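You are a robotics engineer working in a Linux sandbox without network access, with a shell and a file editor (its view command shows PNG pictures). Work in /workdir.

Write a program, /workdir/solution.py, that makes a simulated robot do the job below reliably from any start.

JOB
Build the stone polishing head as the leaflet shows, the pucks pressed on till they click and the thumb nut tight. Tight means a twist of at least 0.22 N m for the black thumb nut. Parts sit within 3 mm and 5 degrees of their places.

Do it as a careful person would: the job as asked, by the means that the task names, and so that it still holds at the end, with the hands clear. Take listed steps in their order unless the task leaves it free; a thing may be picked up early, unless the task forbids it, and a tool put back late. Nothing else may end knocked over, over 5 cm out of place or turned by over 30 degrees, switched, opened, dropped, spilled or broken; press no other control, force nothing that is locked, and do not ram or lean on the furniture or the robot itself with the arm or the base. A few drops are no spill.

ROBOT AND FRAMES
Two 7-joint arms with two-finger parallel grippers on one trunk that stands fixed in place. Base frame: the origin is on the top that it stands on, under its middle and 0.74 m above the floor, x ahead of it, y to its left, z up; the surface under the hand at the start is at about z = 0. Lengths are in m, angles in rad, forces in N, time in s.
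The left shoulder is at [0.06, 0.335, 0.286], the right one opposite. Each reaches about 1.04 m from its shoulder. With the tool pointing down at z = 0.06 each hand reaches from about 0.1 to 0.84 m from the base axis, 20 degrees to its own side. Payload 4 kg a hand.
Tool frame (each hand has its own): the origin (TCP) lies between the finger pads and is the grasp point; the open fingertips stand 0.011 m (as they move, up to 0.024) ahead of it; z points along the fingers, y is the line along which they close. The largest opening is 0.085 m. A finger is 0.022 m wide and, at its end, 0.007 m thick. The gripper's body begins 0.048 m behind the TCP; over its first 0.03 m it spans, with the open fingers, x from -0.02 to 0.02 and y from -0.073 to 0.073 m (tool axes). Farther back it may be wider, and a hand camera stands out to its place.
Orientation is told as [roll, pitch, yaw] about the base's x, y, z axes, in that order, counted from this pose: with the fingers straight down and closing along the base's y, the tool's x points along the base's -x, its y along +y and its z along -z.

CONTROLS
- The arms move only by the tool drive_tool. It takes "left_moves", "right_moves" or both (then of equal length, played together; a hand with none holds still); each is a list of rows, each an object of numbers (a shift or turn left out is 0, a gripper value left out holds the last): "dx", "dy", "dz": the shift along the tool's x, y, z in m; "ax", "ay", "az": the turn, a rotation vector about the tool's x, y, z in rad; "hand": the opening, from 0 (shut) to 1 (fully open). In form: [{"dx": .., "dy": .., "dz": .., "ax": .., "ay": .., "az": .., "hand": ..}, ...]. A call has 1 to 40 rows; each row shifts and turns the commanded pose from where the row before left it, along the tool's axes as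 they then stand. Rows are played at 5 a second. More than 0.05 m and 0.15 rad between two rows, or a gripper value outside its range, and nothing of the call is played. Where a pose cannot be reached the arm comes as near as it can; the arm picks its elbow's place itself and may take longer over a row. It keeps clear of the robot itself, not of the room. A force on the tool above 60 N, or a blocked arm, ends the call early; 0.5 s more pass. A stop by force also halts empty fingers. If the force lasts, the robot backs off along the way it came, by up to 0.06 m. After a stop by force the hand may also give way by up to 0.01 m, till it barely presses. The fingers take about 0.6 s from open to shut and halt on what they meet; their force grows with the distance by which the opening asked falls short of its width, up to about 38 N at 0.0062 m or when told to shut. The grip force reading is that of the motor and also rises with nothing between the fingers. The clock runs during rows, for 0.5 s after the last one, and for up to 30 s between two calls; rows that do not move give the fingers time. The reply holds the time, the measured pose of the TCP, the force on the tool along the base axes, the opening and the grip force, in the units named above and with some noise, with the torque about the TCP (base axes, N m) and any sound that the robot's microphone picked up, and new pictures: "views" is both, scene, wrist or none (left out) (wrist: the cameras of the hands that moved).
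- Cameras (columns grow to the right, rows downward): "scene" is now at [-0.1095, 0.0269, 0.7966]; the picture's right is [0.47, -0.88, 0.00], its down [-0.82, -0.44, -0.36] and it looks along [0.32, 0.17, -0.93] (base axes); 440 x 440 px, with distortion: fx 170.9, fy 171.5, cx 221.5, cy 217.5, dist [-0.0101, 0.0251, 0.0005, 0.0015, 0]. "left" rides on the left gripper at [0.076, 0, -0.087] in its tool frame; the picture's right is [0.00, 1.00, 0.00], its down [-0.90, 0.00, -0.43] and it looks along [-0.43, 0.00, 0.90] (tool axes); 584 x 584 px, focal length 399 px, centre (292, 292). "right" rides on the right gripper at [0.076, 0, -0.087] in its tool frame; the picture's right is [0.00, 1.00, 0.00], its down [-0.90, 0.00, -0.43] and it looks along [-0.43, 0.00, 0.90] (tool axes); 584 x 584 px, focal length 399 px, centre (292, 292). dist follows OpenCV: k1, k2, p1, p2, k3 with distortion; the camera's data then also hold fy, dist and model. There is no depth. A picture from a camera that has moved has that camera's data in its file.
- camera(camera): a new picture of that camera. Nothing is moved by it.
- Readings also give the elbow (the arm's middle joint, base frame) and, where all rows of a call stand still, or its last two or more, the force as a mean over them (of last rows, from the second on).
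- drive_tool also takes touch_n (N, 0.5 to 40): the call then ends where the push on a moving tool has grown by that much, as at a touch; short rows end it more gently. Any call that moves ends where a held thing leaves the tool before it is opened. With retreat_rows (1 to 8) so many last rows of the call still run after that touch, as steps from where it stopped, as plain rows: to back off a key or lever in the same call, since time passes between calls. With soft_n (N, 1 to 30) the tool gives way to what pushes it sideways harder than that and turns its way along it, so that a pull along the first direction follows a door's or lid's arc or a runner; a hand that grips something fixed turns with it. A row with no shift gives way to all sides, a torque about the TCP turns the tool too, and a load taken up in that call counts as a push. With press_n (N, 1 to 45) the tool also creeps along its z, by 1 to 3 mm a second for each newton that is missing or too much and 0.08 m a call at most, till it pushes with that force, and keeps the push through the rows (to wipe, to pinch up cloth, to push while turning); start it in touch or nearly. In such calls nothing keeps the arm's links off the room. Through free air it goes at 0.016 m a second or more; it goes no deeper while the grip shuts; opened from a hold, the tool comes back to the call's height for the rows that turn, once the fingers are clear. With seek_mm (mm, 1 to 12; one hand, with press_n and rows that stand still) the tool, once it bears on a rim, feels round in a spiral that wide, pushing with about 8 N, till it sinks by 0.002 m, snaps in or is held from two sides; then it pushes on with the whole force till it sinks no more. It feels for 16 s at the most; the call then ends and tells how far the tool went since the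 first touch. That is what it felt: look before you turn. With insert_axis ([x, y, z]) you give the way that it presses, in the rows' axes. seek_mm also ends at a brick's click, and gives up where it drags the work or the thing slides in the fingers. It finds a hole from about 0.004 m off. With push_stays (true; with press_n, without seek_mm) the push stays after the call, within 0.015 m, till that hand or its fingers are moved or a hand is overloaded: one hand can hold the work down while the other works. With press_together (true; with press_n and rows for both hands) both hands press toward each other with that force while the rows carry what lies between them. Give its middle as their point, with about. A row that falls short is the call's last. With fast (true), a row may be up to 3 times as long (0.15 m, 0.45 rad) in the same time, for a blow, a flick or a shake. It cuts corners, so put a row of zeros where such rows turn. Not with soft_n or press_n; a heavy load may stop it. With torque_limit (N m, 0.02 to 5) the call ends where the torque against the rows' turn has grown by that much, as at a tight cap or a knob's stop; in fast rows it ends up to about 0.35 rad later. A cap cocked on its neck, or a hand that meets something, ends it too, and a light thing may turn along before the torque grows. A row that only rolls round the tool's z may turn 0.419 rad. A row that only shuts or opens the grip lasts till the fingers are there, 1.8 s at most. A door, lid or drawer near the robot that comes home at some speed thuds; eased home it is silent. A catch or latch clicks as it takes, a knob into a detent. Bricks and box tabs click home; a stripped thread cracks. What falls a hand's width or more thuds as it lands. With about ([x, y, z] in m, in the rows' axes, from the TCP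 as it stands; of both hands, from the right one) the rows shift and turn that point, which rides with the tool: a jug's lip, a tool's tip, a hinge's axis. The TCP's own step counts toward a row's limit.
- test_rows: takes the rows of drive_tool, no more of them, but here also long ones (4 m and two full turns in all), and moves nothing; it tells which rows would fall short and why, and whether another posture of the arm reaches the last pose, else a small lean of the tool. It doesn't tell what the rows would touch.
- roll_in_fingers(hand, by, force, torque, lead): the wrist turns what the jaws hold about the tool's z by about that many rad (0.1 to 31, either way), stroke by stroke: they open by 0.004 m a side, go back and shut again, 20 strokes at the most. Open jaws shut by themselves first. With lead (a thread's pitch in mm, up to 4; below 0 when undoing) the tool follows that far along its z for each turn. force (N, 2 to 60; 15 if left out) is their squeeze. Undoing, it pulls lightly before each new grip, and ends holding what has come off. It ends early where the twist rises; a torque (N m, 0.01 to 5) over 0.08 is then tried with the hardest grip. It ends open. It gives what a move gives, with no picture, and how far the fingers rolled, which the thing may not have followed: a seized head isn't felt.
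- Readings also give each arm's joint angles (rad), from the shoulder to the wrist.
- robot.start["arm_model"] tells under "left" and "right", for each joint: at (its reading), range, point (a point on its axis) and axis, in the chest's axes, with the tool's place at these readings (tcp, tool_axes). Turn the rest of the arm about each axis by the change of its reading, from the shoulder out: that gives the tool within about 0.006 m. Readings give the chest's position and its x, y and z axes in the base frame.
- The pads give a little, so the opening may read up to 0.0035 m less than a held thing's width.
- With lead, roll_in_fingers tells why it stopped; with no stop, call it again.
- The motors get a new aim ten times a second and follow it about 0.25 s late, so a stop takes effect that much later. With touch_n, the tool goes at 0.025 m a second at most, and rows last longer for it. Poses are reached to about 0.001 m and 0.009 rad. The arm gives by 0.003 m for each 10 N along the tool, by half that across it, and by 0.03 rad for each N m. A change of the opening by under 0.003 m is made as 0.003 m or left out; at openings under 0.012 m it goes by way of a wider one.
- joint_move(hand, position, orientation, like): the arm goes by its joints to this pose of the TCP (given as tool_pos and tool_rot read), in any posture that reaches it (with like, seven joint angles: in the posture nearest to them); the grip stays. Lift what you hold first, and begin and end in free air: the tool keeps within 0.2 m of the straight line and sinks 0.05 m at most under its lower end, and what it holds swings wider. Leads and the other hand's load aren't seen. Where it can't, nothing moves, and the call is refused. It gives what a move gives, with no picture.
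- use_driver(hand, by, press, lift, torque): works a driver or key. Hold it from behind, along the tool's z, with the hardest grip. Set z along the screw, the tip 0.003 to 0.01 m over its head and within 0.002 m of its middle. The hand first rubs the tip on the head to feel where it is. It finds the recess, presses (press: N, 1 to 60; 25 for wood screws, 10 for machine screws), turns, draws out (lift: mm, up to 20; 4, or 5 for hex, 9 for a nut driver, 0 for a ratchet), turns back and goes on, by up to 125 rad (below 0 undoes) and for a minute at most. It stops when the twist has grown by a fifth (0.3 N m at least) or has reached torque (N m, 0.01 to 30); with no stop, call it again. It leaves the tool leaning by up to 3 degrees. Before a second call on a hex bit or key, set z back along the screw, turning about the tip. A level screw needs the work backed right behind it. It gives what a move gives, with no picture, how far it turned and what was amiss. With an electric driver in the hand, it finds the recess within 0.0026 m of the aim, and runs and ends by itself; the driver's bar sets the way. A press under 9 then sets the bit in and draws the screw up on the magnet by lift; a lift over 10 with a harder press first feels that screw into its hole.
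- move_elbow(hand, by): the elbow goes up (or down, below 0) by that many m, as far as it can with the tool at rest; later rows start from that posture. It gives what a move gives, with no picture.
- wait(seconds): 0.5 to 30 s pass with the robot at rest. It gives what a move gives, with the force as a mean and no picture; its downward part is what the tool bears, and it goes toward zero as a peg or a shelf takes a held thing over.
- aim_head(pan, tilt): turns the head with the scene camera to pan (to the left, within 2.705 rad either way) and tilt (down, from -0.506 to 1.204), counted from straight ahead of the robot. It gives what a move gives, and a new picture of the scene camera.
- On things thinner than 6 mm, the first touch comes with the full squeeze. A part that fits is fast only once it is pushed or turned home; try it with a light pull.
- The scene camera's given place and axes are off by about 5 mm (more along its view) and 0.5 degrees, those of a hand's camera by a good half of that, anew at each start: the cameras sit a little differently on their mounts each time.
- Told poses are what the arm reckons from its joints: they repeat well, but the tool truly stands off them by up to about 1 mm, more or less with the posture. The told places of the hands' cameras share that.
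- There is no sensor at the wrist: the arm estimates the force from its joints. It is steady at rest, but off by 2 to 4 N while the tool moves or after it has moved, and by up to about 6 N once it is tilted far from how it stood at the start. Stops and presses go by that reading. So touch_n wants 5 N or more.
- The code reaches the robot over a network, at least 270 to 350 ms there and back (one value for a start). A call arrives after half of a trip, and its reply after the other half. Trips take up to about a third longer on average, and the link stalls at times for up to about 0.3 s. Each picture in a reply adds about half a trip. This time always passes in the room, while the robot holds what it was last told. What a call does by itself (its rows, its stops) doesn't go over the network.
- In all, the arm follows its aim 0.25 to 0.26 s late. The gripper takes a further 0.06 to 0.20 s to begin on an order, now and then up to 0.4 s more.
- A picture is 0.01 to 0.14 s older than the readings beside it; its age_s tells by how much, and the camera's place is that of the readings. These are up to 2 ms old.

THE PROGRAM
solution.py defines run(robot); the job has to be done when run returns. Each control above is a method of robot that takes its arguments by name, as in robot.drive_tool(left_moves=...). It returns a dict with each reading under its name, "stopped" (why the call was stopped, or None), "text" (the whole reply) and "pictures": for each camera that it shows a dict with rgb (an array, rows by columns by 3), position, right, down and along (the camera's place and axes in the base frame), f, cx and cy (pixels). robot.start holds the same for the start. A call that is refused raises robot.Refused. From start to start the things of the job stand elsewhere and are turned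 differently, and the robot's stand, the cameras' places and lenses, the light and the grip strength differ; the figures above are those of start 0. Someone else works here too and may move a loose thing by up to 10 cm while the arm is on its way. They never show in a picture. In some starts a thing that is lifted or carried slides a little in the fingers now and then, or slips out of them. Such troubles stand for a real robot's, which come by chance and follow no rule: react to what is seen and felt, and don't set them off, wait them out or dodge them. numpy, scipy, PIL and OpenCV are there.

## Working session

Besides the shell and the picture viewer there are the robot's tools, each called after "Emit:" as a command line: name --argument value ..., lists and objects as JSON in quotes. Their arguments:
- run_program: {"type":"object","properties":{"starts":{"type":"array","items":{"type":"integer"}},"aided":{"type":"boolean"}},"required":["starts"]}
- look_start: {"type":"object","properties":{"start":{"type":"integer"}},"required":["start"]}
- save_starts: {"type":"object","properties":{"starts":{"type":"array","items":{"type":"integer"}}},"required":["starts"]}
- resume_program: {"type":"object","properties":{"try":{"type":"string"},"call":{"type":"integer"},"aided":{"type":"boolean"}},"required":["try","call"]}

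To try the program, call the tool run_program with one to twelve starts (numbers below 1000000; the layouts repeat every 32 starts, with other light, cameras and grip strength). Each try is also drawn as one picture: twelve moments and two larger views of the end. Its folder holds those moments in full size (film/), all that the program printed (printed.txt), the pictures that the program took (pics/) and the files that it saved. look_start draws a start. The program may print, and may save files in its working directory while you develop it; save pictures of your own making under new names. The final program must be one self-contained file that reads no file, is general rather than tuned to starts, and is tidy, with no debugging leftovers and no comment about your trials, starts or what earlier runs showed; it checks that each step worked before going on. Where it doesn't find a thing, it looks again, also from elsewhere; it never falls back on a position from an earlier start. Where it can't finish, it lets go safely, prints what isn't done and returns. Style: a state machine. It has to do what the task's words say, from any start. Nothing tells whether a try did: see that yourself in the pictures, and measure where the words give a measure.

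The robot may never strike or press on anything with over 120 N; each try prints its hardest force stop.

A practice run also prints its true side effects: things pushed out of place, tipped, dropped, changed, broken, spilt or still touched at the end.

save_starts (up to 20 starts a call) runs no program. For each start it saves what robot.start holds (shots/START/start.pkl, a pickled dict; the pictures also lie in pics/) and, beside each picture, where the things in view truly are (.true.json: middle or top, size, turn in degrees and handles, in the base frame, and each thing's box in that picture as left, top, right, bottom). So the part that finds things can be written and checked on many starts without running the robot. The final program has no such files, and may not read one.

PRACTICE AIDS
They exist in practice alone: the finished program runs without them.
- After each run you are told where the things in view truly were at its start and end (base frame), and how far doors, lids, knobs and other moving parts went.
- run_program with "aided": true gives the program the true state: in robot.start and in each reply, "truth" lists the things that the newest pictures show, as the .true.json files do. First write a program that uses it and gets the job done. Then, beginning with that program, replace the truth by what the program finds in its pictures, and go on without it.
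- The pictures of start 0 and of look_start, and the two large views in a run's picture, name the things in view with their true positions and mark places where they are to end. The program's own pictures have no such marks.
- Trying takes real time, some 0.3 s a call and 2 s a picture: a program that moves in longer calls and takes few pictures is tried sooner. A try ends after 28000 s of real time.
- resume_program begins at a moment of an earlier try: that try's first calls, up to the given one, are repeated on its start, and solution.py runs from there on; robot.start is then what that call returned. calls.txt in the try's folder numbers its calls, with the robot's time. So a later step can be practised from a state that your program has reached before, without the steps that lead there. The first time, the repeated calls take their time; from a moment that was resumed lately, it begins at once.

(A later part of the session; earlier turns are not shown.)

Emit:
run_program --starts '[246,239,240,241,242,244,248,249,251,253,254,255]'

```text
start 246: the program ran to its end; ended at 1105 s after 473 calls; force stops 0; side effects: none; picture: runs/030_start246/film.png
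truly, at the start (base frame, m): drive disc middle [0.476, 0.03, 0.022], turned -179.0 degrees; red cushion ring middle [0.096, -0.002, 0.005], turned -26.0 degrees; red cushion ring middle [0.216, 0.193, 0.005], turned 157.0 degrees; red cushion ring middle [0.482, 0.257, 0.005], turned -116.0 degrees; blue brush block middle [0.176, -0.076, 0.017], turned -20.0 degrees; blue brush block middle [0.253, 0.278, 0.017], turned 126.0 degrees; blue brush block middle [0.118, 0.091, 0.017], turned 177.0 degrees; brass clamp washer middle [0.223, 0.077, 0.005], turned 90.0 degrees; yellow splash ring middle [0.723, 0.133, 0.014], turned 90.0 degrees; green polishing puck middle [0.315, 0.102, 0.011], turned 117.0 degrees; green polishing puck middle [0.279, -0.019, 0.011], turned 54.0 degrees; green polishing puck middle [0.236, -0.206, 0.011], turned -98.0 degrees; black thumb nut middle [0.089, -0.099, 0.008], turned 12.0 degrees; polishing head leaflet middle [0.591, -0.252, 0.133], turned 171.0 degrees
truly, at the end (base frame, m): drive disc middle [0.476, 0.029, 0.022], turned -179.0 degrees; red cushion ring middle [0.536, 0.065, 0.023], turned 118.0 degrees; red cushion ring middle [0.415, 0.063, 0.023], turned -105.0 degrees; blue brush block middle [0.524, 0.002, 0.035], turned -29.0 degrees; blue brush block middle [0.475, 0.084, 0.035], turned 91.0 degrees; blue brush block middle [0.429, 0.001, 0.035], turned -150.0 degrees; brass clamp washer middle [0.477, 0.029, 0.028], turned 50.0 degrees; yellow splash ring middle [0.476, 0.029, 0.021], turned 91.0 degrees; green polishing puck middle [0.536, 0.065, 0.039], turned 95.0 degrees; green polishing puck middle [0.415, 0.063, 0.039], turned 56.0 degrees; green polishing puck middle [0.477, -0.041, 0.039],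 turned -66.0 degrees; black thumb nut middle [0.476, 0.029, 0.041], turned 57.0 degrees
The polishing head is built.

start 239: the program ran to its end; ended at 1037 s after 453 calls; force stops 0; side effects: none; picture: runs/030_start239/film.png
truly, at the start (base frame, m): drive disc middle [0.31, 0.12, 0.022], turned -90.0 degrees; red cushion ring middle [0.382, -0.051, 0.005], turned 63.0 degrees; red cushion ring middle [0.29, -0.053, 0.005], turned -122.0 degrees; red cushion ring middle [0.124, -0.006, 0.005], turned 33.0 degrees; blue brush block middle [0.479, 0.072, 0.017], turned -96.0 degrees; blue brush block middle [0.195, -0.073, 0.017], turned -178.0 degrees; blue brush block middle [0.323, -0.146, 0.017], turned -46.0 degrees; brass clamp washer middle [0.059, -0.101, 0.005], turned -33.0 degrees; yellow splash ring middle [0.329, 0.396, 0.014], turned -137.0 degrees; green polishing puck middle [0.47, 0.191, 0.011], turned 172.0 degrees; green polishing puck middle [0.228, -0.25, 0.011], turned -94.0 degrees; green polishing puck middle [0.511, -0.213, 0.011], turned -74.0 degrees; black thumb nut middle [0.075, -0.202, 0.008], turned -55.0 degrees; polishing head leaflet middle [0.642, 0.075, 0.133], turned -95.0 degrees
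truly, at the end (base frame, m): drive disc middle [0.31, 0.119, 0.022], turned -90.0 degrees; red cushion ring middle [0.275, 0.18, 0.023], turned 53.0 degrees; red cushion ring middle [0.275, 0.059, 0.023], turned -111.0 degrees; blue brush block middle [0.338, 0.167, 0.035], turned 60.0 degrees; blue brush block middle [0.256, 0.119, 0.035], turned 180.0 degrees; blue brush block middle [0.337, 0.072, 0.035], turned -60.0 degrees; brass clamp washer middle [0.31, 0.119, 0.028], turned -15.0 degrees; yellow splash ring middle [0.311, 0.119, 0.021], turned 143.0 degrees; green polishing puck middle [0.276, 0.058, 0.039], turned -177.0 degrees; green polishing puck middle [0.38, 0.12, 0.039], turned -46.0 degrees; green polishing puck middle [0.275, 0.18, 0.039], turned -14.0 degrees; black thumb nut middle [0.31, 0.119, 0.041], turned -133.0 degrees
carry: stopped in row 3 (left hand): the held thing left the tool; the commanded pose is now the measured one
The polishing head is built.

start 240: the program ran to its end; ended at 1086 s after 470 calls; force stops 0; side effects: none; picture: runs/030_start240/film.png
truly, at the start (base frame, m): drive disc middle [0.374, 0.309, 0.022], turned -176.0 degrees; red cushion ring middle [0.277, 0.139, 0.005], turned -118.0 degrees; red cushion ring middle [0.037, -0.125, 0.005], turned 111.0 degrees; red cushion ring middle [0.414, -0.115, 0.005], turned 75.0 degrees; blue brush block middle [0.101, 0.176, 0.017], turned -13.0 degrees; blue brush block middle [0.449, 0.127, 0.017], turned -66.0 degrees; blue brush block middle [0.215, -0.072, 0.017], turned -17.0 degrees; brass clamp washer middle [0.359, 0.0, 0.005], turned 143.0 degrees; yellow splash ring middle [0.254, 0.592, 0.014], turned 29.0 degrees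; green polishing puck middle [0.484, 0.011, 0.011], turned 92.0 degrees; green polishing puck middle [0.543, -0.095, 0.011], turned 151.0 degrees; green polishing puck middle [0.157, 0.296, 0.011], turned 143.0 degrees; black thumb nut middle [0.081, 0.062, 0.008], turned 146.0 degrees; polishing head leaflet middle [0.653, 0.318, 0.133], turned -101.0 degrees; blue lens middle [0.364, -0.325, 0.013], turned -90.0 degrees; white reflector middle [0.292, -0.325, 0.015], turned -90.0 degrees
truly, at the end (base frame, m): drive disc middle [0.374, 0.307, 0.022], turned -175.0 degrees; red cushion ring middle [0.31, 0.337, 0.023], turned 119.0 degrees; red cushion ring middle [0.38, 0.237, 0.023], turned 130.0 degrees; blue brush block middle [0.369, 0.361, 0.035], turned 95.0 degrees; blue brush block middle [0.328, 0.276, 0.035], turned -145.0 degrees; blue brush block middle [0.422, 0.283, 0.035], turned -25.0 degrees; brass clamp washer middle [0.375, 0.306, 0.028], turned -71.0 degrees; yellow splash ring middle [0.374, 0.306, 0.021], turned -37.0 degrees; green polishing puck middle [0.431, 0.346, 0.039], turned 137.0 degrees; green polishing puck middle [0.38, 0.237, 0.039], turned 176.0 degrees; green polishing puck middle [0.311, 0.336, 0.039], turned -128.0 degrees; black thumb nut middle [0.374, 0.307, 0.041], turned 135.0 degrees
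grasp: the cushion ring is not between the fingers
approach: the cushion ring is not where it was
carry: stopped in row 7 (right hand): the held thing left the tool; the commanded pose is now the measured one
The polishing head is built.

start 241: the program ran to its end; ended at 1010 s after 464 calls; force stops 0; side effects: none; picture: runs/030_start241/film.png
truly, at the start (base frame, m): drive disc middle [0.263, 0.545, 0.022], turned 1.0 degrees; red cushion ring middle [0.245, 0.177, 0.005], turned 33.0 degrees; red cushion ring middle [0.143, 0.068, 0.005], turned 163.0 degrees; red cushion ring middle [0.556, 0.122, 0.005], turned -141.0 degrees; blue brush block middle [0.28, 0.381, 0.017], turned -21.0 degrees; blue brush block middle [0.206, 0.33, 0.017], turned -96.0 degrees; blue brush block middle [0.398, 0.228, 0.017], turned 64.0 degrees; brass clamp washer middle [0.468, 0.357, 0.005], turned 25.0 degrees; yellow splash ring middle [0.361, 0.806, 0.014], turned -162.0 degrees; green polishing puck middle [0.517, 0.272, 0.011], turned 0.0 degrees; green polishing puck middle [0.377, 0.331, 0.011], turned -102.0 degrees; green polishing puck middle [0.297, 0.06, 0.011], turned -59.0 degrees; black thumb nut middle [0.407, 0.028, 0.008], turned 24.0 degrees; blue lens middle [0.364, -0.125, 0.013], turned -90.0 degrees; white reflector middle [0.292, -0.125, 0.015], turned -90.0 degrees; parts rest middle [0.292, -0.125, 0.005], turned -90.0 degrees
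truly, at the end (base frame, m): drive disc middle [0.263, 0.545, 0.022], turned 1.0 degrees; red cushion ring middle [0.203, 0.509, 0.023], turned 116.0 degrees; red cushion ring middle [0.324, 0.512, 0.023], turned -59.0 degrees; blue brush block middle [0.309, 0.573, 0.035], turned 32.0 degrees; blue brush block middle [0.264, 0.491, 0.035], turned -88.0 degrees; blue brush block middle [0.215, 0.571, 0.035], turned 152.0 degrees; brass clamp washer middle [0.263, 0.545, 0.028], turned 87.0 degrees; yellow splash ring middle [0.263, 0.545, 0.021], turned 151.0 degrees; green polishing puck middle [0.261, 0.615, 0.039], turned 61.0 degrees; green polishing puck middle [0.203, 0.508, 0.039], turned -51.0 degrees; green polishing puck middle [0.324, 0.511, 0.039], turned 23.0 degrees; black thumb nut middle [0.263, 0.545, 0.041], turned 161.0 degrees
The polishing head is built.

start 242: the program ran to its end; ended at 1007 s after 446 calls; force stops 0; side effects: none; picture: runs/030_start242/film.png
truly, at the start (base frame, m): drive disc middle [0.332, 0.121, 0.022], turned 159.0 degrees; red cushion ring middle [0.414, -0.085, 0.005], turned 87.0 degrees; red cushion ring middle [0.222, -0.182, 0.005], turned -24.0 degrees; red cushion ring middle [0.071, -0.224, 0.005], turned -115.0 degrees; blue brush block middle [0.453, -0.165, 0.017], turned -142.0 degrees; blue brush block middle [0.332, -0.181, 0.017], turned -171.0 degrees; blue brush block middle [0.434, -0.277, 0.017], turned 6.0 degrees; brass clamp washer middle [0.279, -0.097, 0.005], turned 153.0 degrees; yellow splash ring middle [0.286, 0.439, 0.014], turned -125.0 degrees; green polishing puck middle [0.1, -0.033, 0.011], turned -165.0 degrees; green polishing puck middle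 [0.252, -0.256, 0.011], turned 170.0 degrees; green polishing puck middle [0.297, -0.334, 0.011], turned -91.0 degrees; black thumb nut middle [0.082, -0.14, 0.008], turned -32.0 degrees; polishing head leaflet middle [0.628, 0.066, 0.133], turned -84.0 degrees; blue lens middle [0.364, -0.525, 0.013], turned -90.0 degrees; white reflector middle [0.292, -0.525, 0.015], turned -90.0 degrees
truly, at the end (base frame, m): drive disc middle [0.332, 0.121, 0.022], turned 159.0 degrees; red cushion ring middle [0.308, 0.055, 0.023], turned 126.0 degrees; red cushion ring middle [0.289, 0.176, 0.023], turned -166.0 degrees; blue brush block middle [0.367, 0.078, 0.035], turned -51.0 degrees; blue brush block middle [0.352, 0.172, 0.035], turned 69.0 degrees; blue brush block middle [0.279, 0.112, 0.035], turned -171.0 degrees; brass clamp washer middle [0.332, 0.121, 0.028], turned 162.0 degrees; yellow splash ring middle [0.332, 0.12, 0.021], turned 134.0 degrees; green polishing puck middle [0.307, 0.055, 0.039], turned -115.0 degrees; green polishing puck middle [0.402, 0.132, 0.039], turned -151.0 degrees; green polishing puck middle [0.288, 0.175, 0.039], turned -22.0 degrees; black thumb nut middle [0.332, 0.121, 0.041], turned -6.0 degrees
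The polishing head is built.

start 244: the program ran to its end; ended at 1098 s after 471 calls; force stops 0; side effects: none; picture: runs/030_start244/film.png
truly, at the start (base frame, m): drive disc middle [0.334, 0.241, 0.022], turned -87.0 degrees; red cushion ring middle [0.188, -0.061, 0.005], turned 174.0 degrees; red cushion ring middle [0.194, -0.141, 0.005], turned -122.0 degrees; red cushion ring middle [0.13, 0.083, 0.005], turned -167.0 degrees; blue brush block middle [0.309, 0.049, 0.017], turned -130.0 degrees; blue brush block middle [0.419, -0.021, 0.017], turned 120.0 degrees; blue brush block middle [0.468, 0.077, 0.017], turned 160.0 degrees; brass clamp washer middle [0.387, -0.214, 0.005], turned 180.0 degrees; yellow splash ring middle [0.28, 0.531, 0.014], turned 144.0 degrees; green polishing puck middle [0.529, -0.106, 0.011], turned 42.0 degrees; green polishing puck middle [0.091, -0.192, 0.011], turned -164.0 degrees; green polishing puck middle [0.31, -0.27, 0.011], turned 3.0 degrees; black thumb nut middle [0.221, 0.05, 0.008], turned 124.0 degrees; polishing head leaflet middle [0.651, 0.177, 0.133], turned -82.0 degrees
truly, at the end (base frame, m): drive disc middle [0.417, 0.267, 0.022], turned -89.0 degrees; red cushion ring middle [0.382, 0.327, 0.023], turned 46.0 degrees; red cushion ring middle [0.383, 0.205, 0.023], turned 166.0 degrees; blue brush block middle [0.445, 0.22, 0.035], turned -59.0 degrees; blue brush block middle [0.443, 0.314, 0.035], turned 61.0 degrees; blue brush block middle [0.363, 0.266, 0.035], turned -179.0 degrees; brass clamp washer middle [0.417, 0.267, 0.028], turned -59.0 degrees; yellow splash ring middle [0.417, 0.266, 0.021], turned 106.0 degrees; green polishing puck middle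 [0.381, 0.327, 0.039], turned 84.0 degrees; green polishing puck middle [0.383, 0.206, 0.039], turned -160.0 degrees; green polishing puck middle [0.487, 0.268, 0.039], turned 64.0 degrees; black thumb nut middle [0.417, 0.267, 0.041], turned -165.0 degrees
align: the drive disc is not where it was
carry: stopped in row 4 (left hand): the held thing left the tool; the commanded pose is now the measured one
approach: the brush block lies otherwise than it seemed
The polishing head is built.

start 248: the program ran to its end; ended at 1078 s after 475 calls; force stops 0; side effects: none; picture: runs/030_start248/film.png
truly, at the start (base frame, m): drive disc middle [0.323, 0.448, 0.022], turned -93.0 degrees; red cushion ring middle [0.217, 0.166, 0.005], turned 151.0 degrees; red cushion ring middle [0.152, 0.27, 0.005], turned 100.0 degrees; red cushion ring middle [0.33, -0.077, 0.005], turned -125.0 degrees; blue brush block middle [0.375, 0.259, 0.017], turned -105.0 degrees; blue brush block middle [0.46, -0.006, 0.017], turned 52.0 degrees; blue brush block middle [0.081, 0.177, 0.017], turned 163.0 degrees; brass clamp washer middle [0.297, 0.218, 0.005], turned -16.0 degrees; yellow splash ring middle [0.273, 0.741, 0.014], turned -36.0 degrees; green polishing puck middle [0.465, 0.231, 0.011], turned 162.0 degrees; green polishing puck middle [0.259, 0.012, 0.011], turned 12.0 degrees; green polishing puck middle [0.339, 0.105, 0.011], turned 94.0 degrees; black thumb nut middle [0.442, 0.083, 0.008], turned 11.0 degrees; blue lens middle [0.364, -0.225, 0.013], turned -90.0 degrees; white reflector middle [0.292, -0.225, 0.015], turned -90.0 degrees; parts rest middle [0.292, -0.225, 0.005], turned -90.0 degrees
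truly, at the end (base frame, m): drive disc middle [0.323, 0.448, 0.022], turned -93.0 degrees; red cushion ring middle [0.291, 0.51, 0.023], turned -133.0 degrees; red cushion ring middle [0.285, 0.389, 0.023], turned -91.0 degrees; blue brush block middle [0.348, 0.399, 0.035], turned -63.0 degrees; blue brush block middle [0.353, 0.494, 0.035], turned 57.0 degrees; blue brush block middle [0.269, 0.45, 0.035], turned 177.0 degrees; brass clamp washer middle [0.323, 0.448, 0.028], turned 41.0 degrees; yellow splash ring middle [0.322, 0.448, 0.021], turned -150.0 degrees; green polishing puck middle [0.285, 0.389, 0.039], turned -171.0 degrees; green polishing puck middle [0.393, 0.445, 0.039], turned 89.0 degrees; green polishing puck middle [0.291, 0.51, 0.039], turned 171.0 degrees; black thumb nut middle [0.323, 0.448, 0.041], turned 57.0 degrees
The polishing head is built.

start 249: the program ran to its end; ended at 1048 s after 466 calls; force stops 0; side effects: none; picture: runs/030_start249/film.png
truly, at the start (base frame, m): drive disc middle [0.302, 0.434, 0.022], turned -93.0 degrees; red cushion ring middle [0.416, 0.162, 0.005], turned -127.0 degrees; red cushion ring middle [0.227, 0.186, 0.005], turned 56.0 degrees; red cushion ring middle [0.154, 0.126, 0.005], turned 78.0 degrees; blue brush block middle [0.464, 0.254, 0.017], turned -43.0 degrees; blue brush block middle [0.546, 0.096, 0.017], turned -105.0 degrees; blue brush block middle [0.429, 0.021, 0.017], turned -17.0 degrees; brass clamp washer middle [0.104, -0.034, 0.005], turned 164.0 degrees; yellow splash ring middle [0.359, 0.736, 0.014], turned -126.0 degrees; green polishing puck middle [0.32, 0.178, 0.011], turned 140.0 degrees; green polishing puck middle [0.25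, -0.006, 0.011], turned 38.0 degrees; green polishing puck middle [0.326, 0.089, 0.011], turned 173.0 degrees; black thumb nut middle [0.188, 0.258, 0.008], turned -78.0 degrees; polishing head leaflet middle [0.641, 0.412, 0.133], turned -90.0 degrees; blue lens middle [0.364, -0.225, 0.013], turned -90.0 degrees; white reflector middle [0.292, -0.225, 0.015], turned -90.0 degrees
truly, at the end (base frame, m): drive disc middle [0.301, 0.435, 0.022], turned -93.0 degrees; red cushion ring middle [0.371, 0.432, 0.023], turned -101.0 degrees; red cushion ring middle [0.264, 0.376, 0.023], turned 93.0 degrees; blue brush block middle [0.326, 0.386, 0.035], turned -63.0 degrees; blue brush block middle [0.247, 0.437, 0.035], turned 177.0 degrees; blue brush block middle [0.331, 0.48, 0.035], turned 58.0 degrees; brass clamp washer middle [0.302, 0.435, 0.028], turned -138.0 degrees; yellow splash ring middle [0.3, 0.435, 0.021], turned -108.0 degrees; green polishing puck middle [0.264, 0.376, 0.039], turned -173.0 degrees; green polishing puck middle [0.269, 0.497, 0.039], turned 140.0 degrees; green polishing puck middle [0.371, 0.432, 0.039], turned -127.0 degrees; black thumb nut middle [0.301, 0.435, 0.041], turned -67.0 degrees
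carry: stopped in row 3 (left hand): the held thing left the tool; the commanded pose is now the measured one
approach: the brush block is not where it was
The polishing head is built.

start 251: the program ran to its end; ended at 1088 s after 489 calls; force stops 0; side effects: none; picture: runs/030_start251/film.png
truly, at the start (base frame, m): drive disc middle [0.183, 0.15, 0.022], turned -95.0 degrees; red cushion ring middle [0.259, -0.051, 0.005], turned 135.0 degrees; red cushion ring middle [0.471, -0.095, 0.005], turned -5.0 degrees; red cushion ring middle [0.366, -0.085, 0.005], turned -15.0 degrees; blue brush block middle [0.464, -0.216, 0.017], turned -28.0 degrees; blue brush block middle [0.453, -0.309, 0.017], turned 43.0 degrees; blue brush block middle [0.488, -0.022, 0.017], turned -4.0 degrees; brass clamp washer middle [0.245, -0.178, 0.005], turned 137.0 degrees; yellow splash ring middle [0.398, 0.413, 0.014], turned 78.0 degrees; green polishing puck middle [0.372, 0.035, 0.011], turned -144.0 degrees; green polishing puck middle [0.091, -0.059, 0.011], turned -29.0 degrees; green polishing puck middle [0.213, -0.293, 0.011], turned 109.0 degrees; black thumb nut middle [0.347, -0.194, 0.008], turned 70.0 degrees; polishing head leaflet middle [0.658, 0.09, 0.133], turned -85.0 degrees
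truly, at the end (base frame, m): drive disc middle [0.184, 0.15, 0.022], turned -95.0 degrees; red cushion ring middle [0.143, 0.092, 0.023], turned 19.0 degrees; red cushion ring middle [0.155, 0.213, 0.023], turned -29.0 degrees; blue brush block middle [0.129, 0.155, 0.035], turned 175.0 degrees; blue brush block middle [0.215, 0.194, 0.035], turned 55.0 degrees; blue brush block middle [0.207, 0.1, 0.035], turned -65.0 degrees; brass clamp washer middle [0.184, 0.149, 0.028], turned 141.0 degrees; yellow splash ring middle [0.183, 0.149, 0.021], turned 71.0 degrees; green polishing puck middle [0.253, 0.143, 0.039], turned -128.0 degrees; green polishing puck middle [0.143, 0.092, 0.039], turned 36.0 degrees; green polishing puck middle [0.154, 0.213, 0.039], turned 64.0 degrees; black thumb nut middle [0.184, 0.15, 0.041], turned 81.0 degrees
approach: there is no room for this hold on the puck
The polishing head is built.

start 253: the program ran to its end; ended at 982 s after 433 calls; force stops 0; side effects: none; picture: runs/030_start253/film.png
truly, at the start (base frame, m): drive disc middle [0.347, 0.117, 0.022], turned -16.0 degrees; red cushion ring middle [0.318, -0.17, 0.005], turned 19.0 degrees; red cushion ring middle [0.452, -0.122, 0.005], turned 7.0 degrees; red cushion ring middle [0.102, 0.167, 0.005], turned -134.0 degrees; blue brush block middle [0.581, -0.179, 0.017], turned -113.0 degrees; blue brush block middle [0.356, -0.293, 0.017], turned 176.0 degrees; blue brush block middle [0.185, -0.205, 0.017], turned 152.0 degrees; brass clamp washer middle [0.448, -0.376, 0.005], turned -81.0 degrees; yellow splash ring middle [0.269, 0.41, 0.014], turned 16.0 degrees; green polishing puck middle [0.148, -0.056, 0.011], turned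 7.0 degrees; green polishing puck middle [0.24, -0.1, 0.011], turned -112.0 degrees; green polishing puck middle [0.053, -0.125, 0.011], turned 180.0 degrees; black thumb nut middle [0.324, -0.068, 0.008], turned 18.0 degrees; polishing head leaflet middle [0.618, 0.196, 0.133], turned -85.0 degrees; blue lens middle [0.364, -0.525, 0.013], turned -90.0 degrees; white reflector middle [0.292, -0.525, 0.015], turned -90.0 degrees
truly, at the end (base frame, m): drive disc middle [0.347, 0.117, 0.022], turned -16.0 degrees; red cushion ring middle [0.279, 0.099, 0.023], turned 91.0 degrees; red cushion ring middle [0.397, 0.067, 0.023], turned 22.0 degrees; red cushion ring middle [0.366, 0.184, 0.023], turned -111.0 degrees; blue brush block middle [0.4, 0.131, 0.035], turned 14.0 degrees; blue brush block middle [0.332, 0.065, 0.035], turned -106.0 degrees; blue brush block middle [0.31, 0.156, 0.035], turned 134.0 degrees; brass clamp washer middle [0.347, 0.118, 0.028], turned 2.0 degrees; yellow splash ring middle [0.348, 0.117, 0.021], turned -30.0 degrees; green polishing puck middle [0.396, 0.067, 0.039], turned -10.0 degrees; green polishing puck middle [0.28, 0.1, 0.039], turned -97.0 degrees; green polishing puck middle [0.366, 0.184, 0.039], turned 154.0 degrees; black thumb nut middle [0.347, 0.117, 0.041], turned 34.0 degrees
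grasp: the fingers met something on the way to the splash ring
approach: the splash ring is not where it was
The polishing head is built.

start 254: the program ran to its end; ended at 1104 s after 517 calls; force stops 0; side effects: none; picture: runs/030_start254/film.png
truly, at the start (base frame, m): drive disc middle [0.242, 0.266, 0.022], turned -86.0 degrees; red cushion ring middle [0.354, -0.029, 0.005], turned -153.0 degrees; red cushion ring middle [0.272, -0.127, 0.005], turned -7.0 degrees; red cushion ring middle [0.077, -0.079, 0.005], turned -160.0 degrees; blue brush block middle [0.144, 0.021, 0.017], turned 23.0 degrees; blue brush block middle [0.271, -0.007, 0.017], turned -121.0 degrees; blue brush block middle [0.175, -0.152, 0.017], turned -21.0 degrees; brass clamp washer middle [0.253, 0.084, 0.005], turned -112.0 degrees; yellow splash ring middle [0.168, 0.543, 0.014], turned 97.0 degrees; green polishing puck middle [0.415, 0.216, 0.011], turned 134.0 degrees; green polishing puck middle [0.4, -0.226, 0.011], turned 86.0 degrees; green polishing puck middle [0.499, -0.069, 0.011], turned -150.0 degrees; black thumb nut middle [0.342, 0.102, 0.008], turned 125.0 degrees; polishing head leaflet middle [0.568, 0.262, 0.133], turned -91.0 degrees
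truly, at the end (base frame, m): drive disc middle [0.241, 0.265, 0.022], turned -85.0 degrees; red cushion ring middle [0.212, 0.202, 0.023], turned -129.0 degrees; red cushion ring middle [0.311, 0.27, 0.023], turned 49.0 degrees; red cushion ring middle [0.202, 0.322, 0.023], turned -24.0 degrees; blue brush block middle [0.265, 0.314, 0.035], turned 64.0 degrees; blue brush block middle [0.272, 0.22, 0.035], turned -55.0 degrees; blue brush block middle [0.187, 0.26, 0.035], turned -176.0 degrees; brass clamp washer middle [0.242, 0.265, 0.028], turned -167.0 degrees; yellow splash ring middle [0.241, 0.265, 0.021], turned 71.0 degrees; green polishing puck middle [0.311, 0.27, 0.039], turned 139.0 degrees; green polishing puck middle [0.202, 0.322, 0.039], turned 69.0 degrees; green polishing puck middle [0.211, 0.201, 0.039], turned -106.0 degrees; black thumb nut middle [0.241, 0.265, 0.041], turned 161.0 degrees
approach: the puck is not where it was
The polishing head is built.

start 255: the program ran to its end; ended at 978 s after 428 calls; force stops 0; side effects: none; picture: runs/030_start255/film.png
truly, at the start (base frame, m): drive disc middle [0.271, 0.134, 0.022], turned -83.0 degrees; red cushion ring middle [0.347, -0.042, 0.005], turned 80.0 degrees; red cushion ring middle [0.212, -0.088, 0.005], turned 95.0 degrees; red cushion ring middle [0.192, -0.334, 0.005], turned 40.0 degrees; blue brush block middle [0.49, -0.375, 0.017], turned 76.0 degrees; blue brush block middle [0.149, -0.253, 0.017], turned 36.0 degrees; blue brush block middle [0.474, -0.033, 0.017], turned -39.0 degrees; brass clamp washer middle [0.45, -0.248, 0.005], turned 107.0 degrees; yellow splash ring middle [0.266, 0.437, 0.014], turned -148.0 degrees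; green polishing puck middle [0.315, -0.194, 0.011], turned 168.0 degrees; green polishing puck middle [0.094, 0.076, 0.011], turned 167.0 degrees; green polishing puck middle [0.064, -0.129, 0.011], turned -43.0 degrees; black thumb nut middle [0.207, -0.173, 0.008], turned 169.0 degrees; polishing head leaflet middle [0.636, 0.165, 0.133], turned -90.0 degrees; blue lens middle [0.364, -0.525, 0.013], turned -90.0 degrees; white reflector middle [0.292, -0.525, 0.015], turned -90.0 degrees
truly, at the end (base frame, m): drive disc middle [0.272, 0.134, 0.022], turned -83.0 degrees; red cushion ring middle [0.244, 0.07, 0.023], turned 97.0 degrees; red cushion ring middle [0.23, 0.19, 0.023], turned 72.0 degrees; blue brush block middle [0.218, 0.128, 0.035], turned -173.0 degrees; blue brush block middle [0.304, 0.09, 0.035], turned -53.0 degrees; blue brush block middle [0.294, 0.185, 0.035], turned 67.0 degrees; brass clamp washer middle [0.273, 0.134, 0.028], turned 143.0 degrees; yellow splash ring middle [0.272, 0.134, 0.021], turned 98.0 degrees; green polishing puck middle [0.341, 0.142, 0.039], turned -165.0 degrees; green polishing puck middle [0.23, 0.19, 0.039], turned 161.0 degrees; green polishing puck middle [0.244, 0.07, 0.039], turned -66.0 degrees; black thumb nut middle [0.272, 0.134, 0.041], turned 172.0 degrees
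approach: the puck is not where it was
The polishing head is built.
```

```bash
cd /workdir && md5sum solution.py && wc -l solution.py && ls && ls dev && cat dev/lastpics.py && cat dev/endcheck.py
```

```text
b48c7f6fa9ef8f17e50a90b9116d0f39  solution.py
1990 solution.py
dev
pics
runs
shots
solution.py
src
src_014
src_016
src_018
src_020
src_024
src_030
start0
a.png
appr2.pkl
b.png
build.py
c.png
cal.pkl
calls.py
clumsy.py
colors.py
common.py
disc.py
drops.py
e1.py
ed.py
endcheck.py
ev.py
exp1.py
exp2.py
fitdisc.py
fitdisc2.py
geo.py
grips.py
hand.py
harness.py
lastpics.py
lay0.png
lay1.png
layouts.py
lib.py
m.png
m2.png
maps.py
meas.py
mont.py
o1.txt
o2.txt
p0.txt
p1.txt
probe_elbow.py
probe_head.py
sc0.png
sc1.png
setbacks.py
show.py
sideview.py
sight.pkl
sight.py
slides.py
strip.py
surv.py
swing.pkl
t1.py
t2.py
t3.py
t_appr.py
t_appr2.py
t_astray.py
t_blk.py
t_brush.py
t_cal0.py
t_cal1.py
t_check.py
t_check2.py
t_empty.py
t_lean.py
t_nut.py
t_plan.py
t_probe.py
t_spot.py
t_stray.py
t_survey.py
t_swing.py
t_vp.py
t_w.py
t_w2.py
t_wall.py
verify.py
x0.npy
xbase.py
import glob,sys,os
from PIL import Image,ImageDraw
ims=[]
for d in sorted(glob.glob(f'/workdir/runs/{int(sys.argv[1]):03d}_start*')):
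    ps=sorted(p for p in glob.glob(d+'/pics/*.png') if 'scene' not in p)
    im=Image.open(ps[-1]).convert('RGB').resize((390,390)); ImageDraw.Draw(im).text((4,4),d.split('start')[1],fill=(255,255,0)); ims.append(im)
W=4;H=(len(ims)+W-1)//W
M=Image.new('RGB',(390*W,390*H))
for i,im in enumerate(ims): M.paste(im,(390*(i%W),390*(i//W)))
M.save('/workdir/dev/m.png')
import sys,glob,json,numpy as np
from PIL import Image,ImageDraw
sys.path.insert(0,'/workdir'); import solution as S
# disc(x,y,yaw); pucks; brushes(x,y,yaw); washer; nut; splash  (true end places, mm / deg)
T={
129:((295,563,-91),[(365,563),(259,503),(260,624)],[(321,516,-62),(323,610,59),(241,564,180)],(294,563),(295,563),(294,564)),
132:((336,374,98),[(266,365),(378,319),(362,439)],[(315,325,-112),(390,381,8),(302,418,128)],(336,374),(336,374),(335,374)),
133:((511,50,94),[(550,-9),(542,112),(441,45)],[(480,95,124),(566,53,4),(487,1,-116)],(512,50),(511,50),(511,49)),
134:((231,387,-90),[(196,447),(197,326),(301,387)],[(178,387,-180),(259,339,-60),(258,434,60)],(231,386),(231,387),(232,386)),
135:((341,583,179),[(339,513),(402,617),(281,619)],[(293,557,-152),(388,554,-31),(342,637,89)],(341,583),(341,583),(341,583)),
139:((243,584,-93),[(211,646),(313,580),(205,525)],[(268,535,-64),(273,629,58),(189,586,177)],(242,584),(243,584),(243,583)),
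141:((333,648,-18),[(264,633),(354,715),(380,596)],[(386,660,11),(296,689,132),(316,596,-108)],(332,648),(333,648),(333,648)),
147:((248,523,-94),[(318,518),(217,586),(209,465)],[(272,474,-64),(279,568,56),(193,527,176)],(248,523),(248,523),(247,523)),
149:((325,473,-88),[(395,475),(288,532),(292,411)],[(355,426,-58),(351,521,61),(271,471,-178)],(326,473),(325,473),(326,473)),
151:((354,473,-94),[(314,416),(324,537),(424,468)],[(384,518,56),(300,478,176),(377,425,-64)],(355,474),(354,473),(354,473)),
}
ims=[]
for n,(d,P,B,w,nu,sp) in T.items():
    c=np.array(d[:2]); a=np.radians(d[2]+90)
    pegs=c+70*S.direction(a+np.arange(3)*S.TURN/3); pa=a+(np.arange(3)+.5)*S.TURN/3; pk=c+54.5*S.direction(pa)
    e=[S.length(pegs-p).min() for p in P]+[S.length(pk-b[:2]).min() for b in B]+[S.length(c-x) for x in(w,nu,sp)]
    ang=max(abs(np.degrees(S.wrap(pa-np.radians(b[2])))).min() for b in B)
    best=(0,None)
    for p in sorted(glob.glob(f'/workdir/runs/024_start{n}/pics/*.png')):
        if 'scene' in p: continue
        j=json.load(open(p[:-3]+'json')); rgb=np.array(Image.open(p).convert('RGB')).astype(float)
        R=np.column_stack([j[k] for k in('right','down','along')]); sh=[]
        for g in pegs:
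            l=(S.circle(.015,.028,16)+[*g/1e3,0]-j['position'])@R
            px=np.rint(l[:,:2]/l[:,2:]*j['f']+[j['cx'],j['cy']]).astype(int); ok=(l[:,2]>0)&((px>=0)&(px<584)).all(1)
            v=rgb[px[ok,1],px[ok,0]]; sh.append((v[:,0]>1.9*v[:,1]+5).sum()/16)
        if min(sh)>best[0]: best=(min(sh),p)
    print(n,'worst %.1f mm %.0f deg'%(max(e),ang),'red on all three pegs',best[0],best[1] and best[1][-13:])
    im=Image.open(best[1]).convert('RGB').resize((300,300)); ImageDraw.Draw(im).text((4,4),str(n),fill=(255,255,0)); ims.append(im)
M=Image.new('RGB',(1500,600))
for i,im in enumerate(ims): M.paste(im,(300*(i%5),300*(i//5)))
M.save('m.png')
```

```bash
cd /workdir && python3 dev/lastpics.py 30 && ls runs | tail -15 && ls runs/030_start246 && ls runs/030_start246/film && cat runs/030_start246/printed.txt
```

```text
029_start213
029_start214
029_start218
030_start239
030_start240
030_start241
030_start242
030_start244
030_start246
030_start248
030_start249
030_start251
030_start253
030_start254
030_start255
calls.txt
film
film.png
pics
printed.txt
solution.py
00_0s.png
01_39s.png
02_91s.png
03_142s.png
04_198s.png
05_275s.png
06_343s.png
07_476s.png
08_663s.png
09_820s.png
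10_965s.png
11_1105s.png
The polishing head is built.
```

View /workdir/dev/m.png

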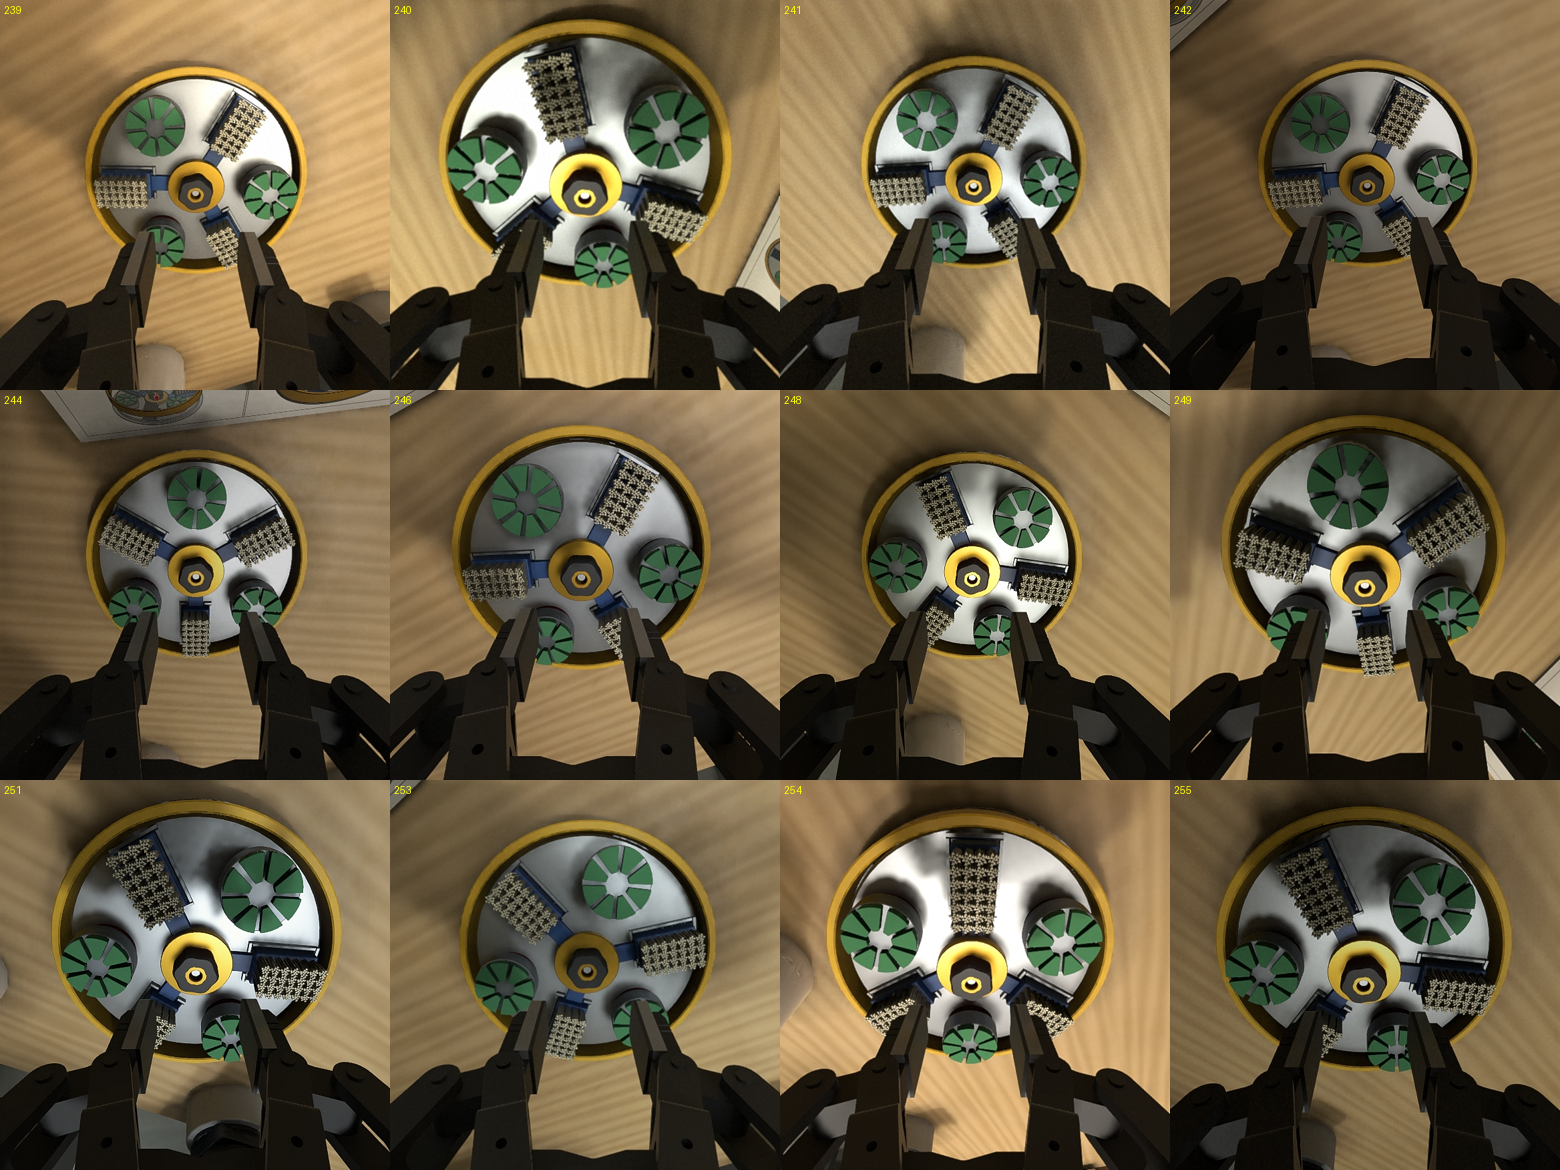

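```bash
cd /workdir && ls runs | sed 's/.*start//' | sort -n | uniq | tr '\n' ' '; echo; for d in runs/030_start*; do echo "== $d"; cat $d/printed.txt; echo; done
```

```text
0 1 2 3 6 8 11 15 18 20 21 27 28 29 32 33 34 35 36 37 38 39 40 41 42 43 44 45 46 47 48 49 50 51 52 53 54 55 56 57 58 59 60 61 62 63 65 68 69 70 75 83 85 90 92 129 132 133 134 135 139 141 147 149 151 160 162 163 168 169 170 172 173 174 182 186 188 193 197 199 203 213 214 218 239 240 241 242 244 246 248 249 251 253 254 255 
== runs/030_start239
carry: stopped in row 3 (left hand): the held thing left the tool; the commanded pose is now the measured one
The polishing head is built.

== runs/030_start240
grasp: the cushion ring is not between the fingers
approach: the cushion ring is not where it was
carry: stopped in row 7 (right hand): the held thing left the tool; the commanded pose is now the measured one
The polishing head is built.

== runs/030_start241
The polishing head is built.

== runs/030_start242
The polishing head is built.

== runs/030_start244
align: the drive disc is not where it was
carry: stopped in row 4 (left hand): the held thing left the tool; the commanded pose is now the measured one
approach: the brush block lies otherwise than it seemed
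The polishing head is built.

== runs/030_start246
The polishing head is built.

== runs/030_start248
The polishing head is built.

== runs/030_start249
carry: stopped in row 3 (left hand): the held thing left the tool; the commanded pose is now the measured one
approach: the brush block is not where it was
The polishing head is built.

== runs/030_start251
approach: there is no room for this hold on the puck
The polishing head is built.

== runs/030_start253
grasp: the fingers met something on the way to the splash ring
approach: the splash ring is not where it was
The polishing head is built.

== runs/030_start254
approach: the puck is not where it was
The polishing head is built.

== runs/030_start255
approach: the puck is not where it was
The polishing head is built.
```

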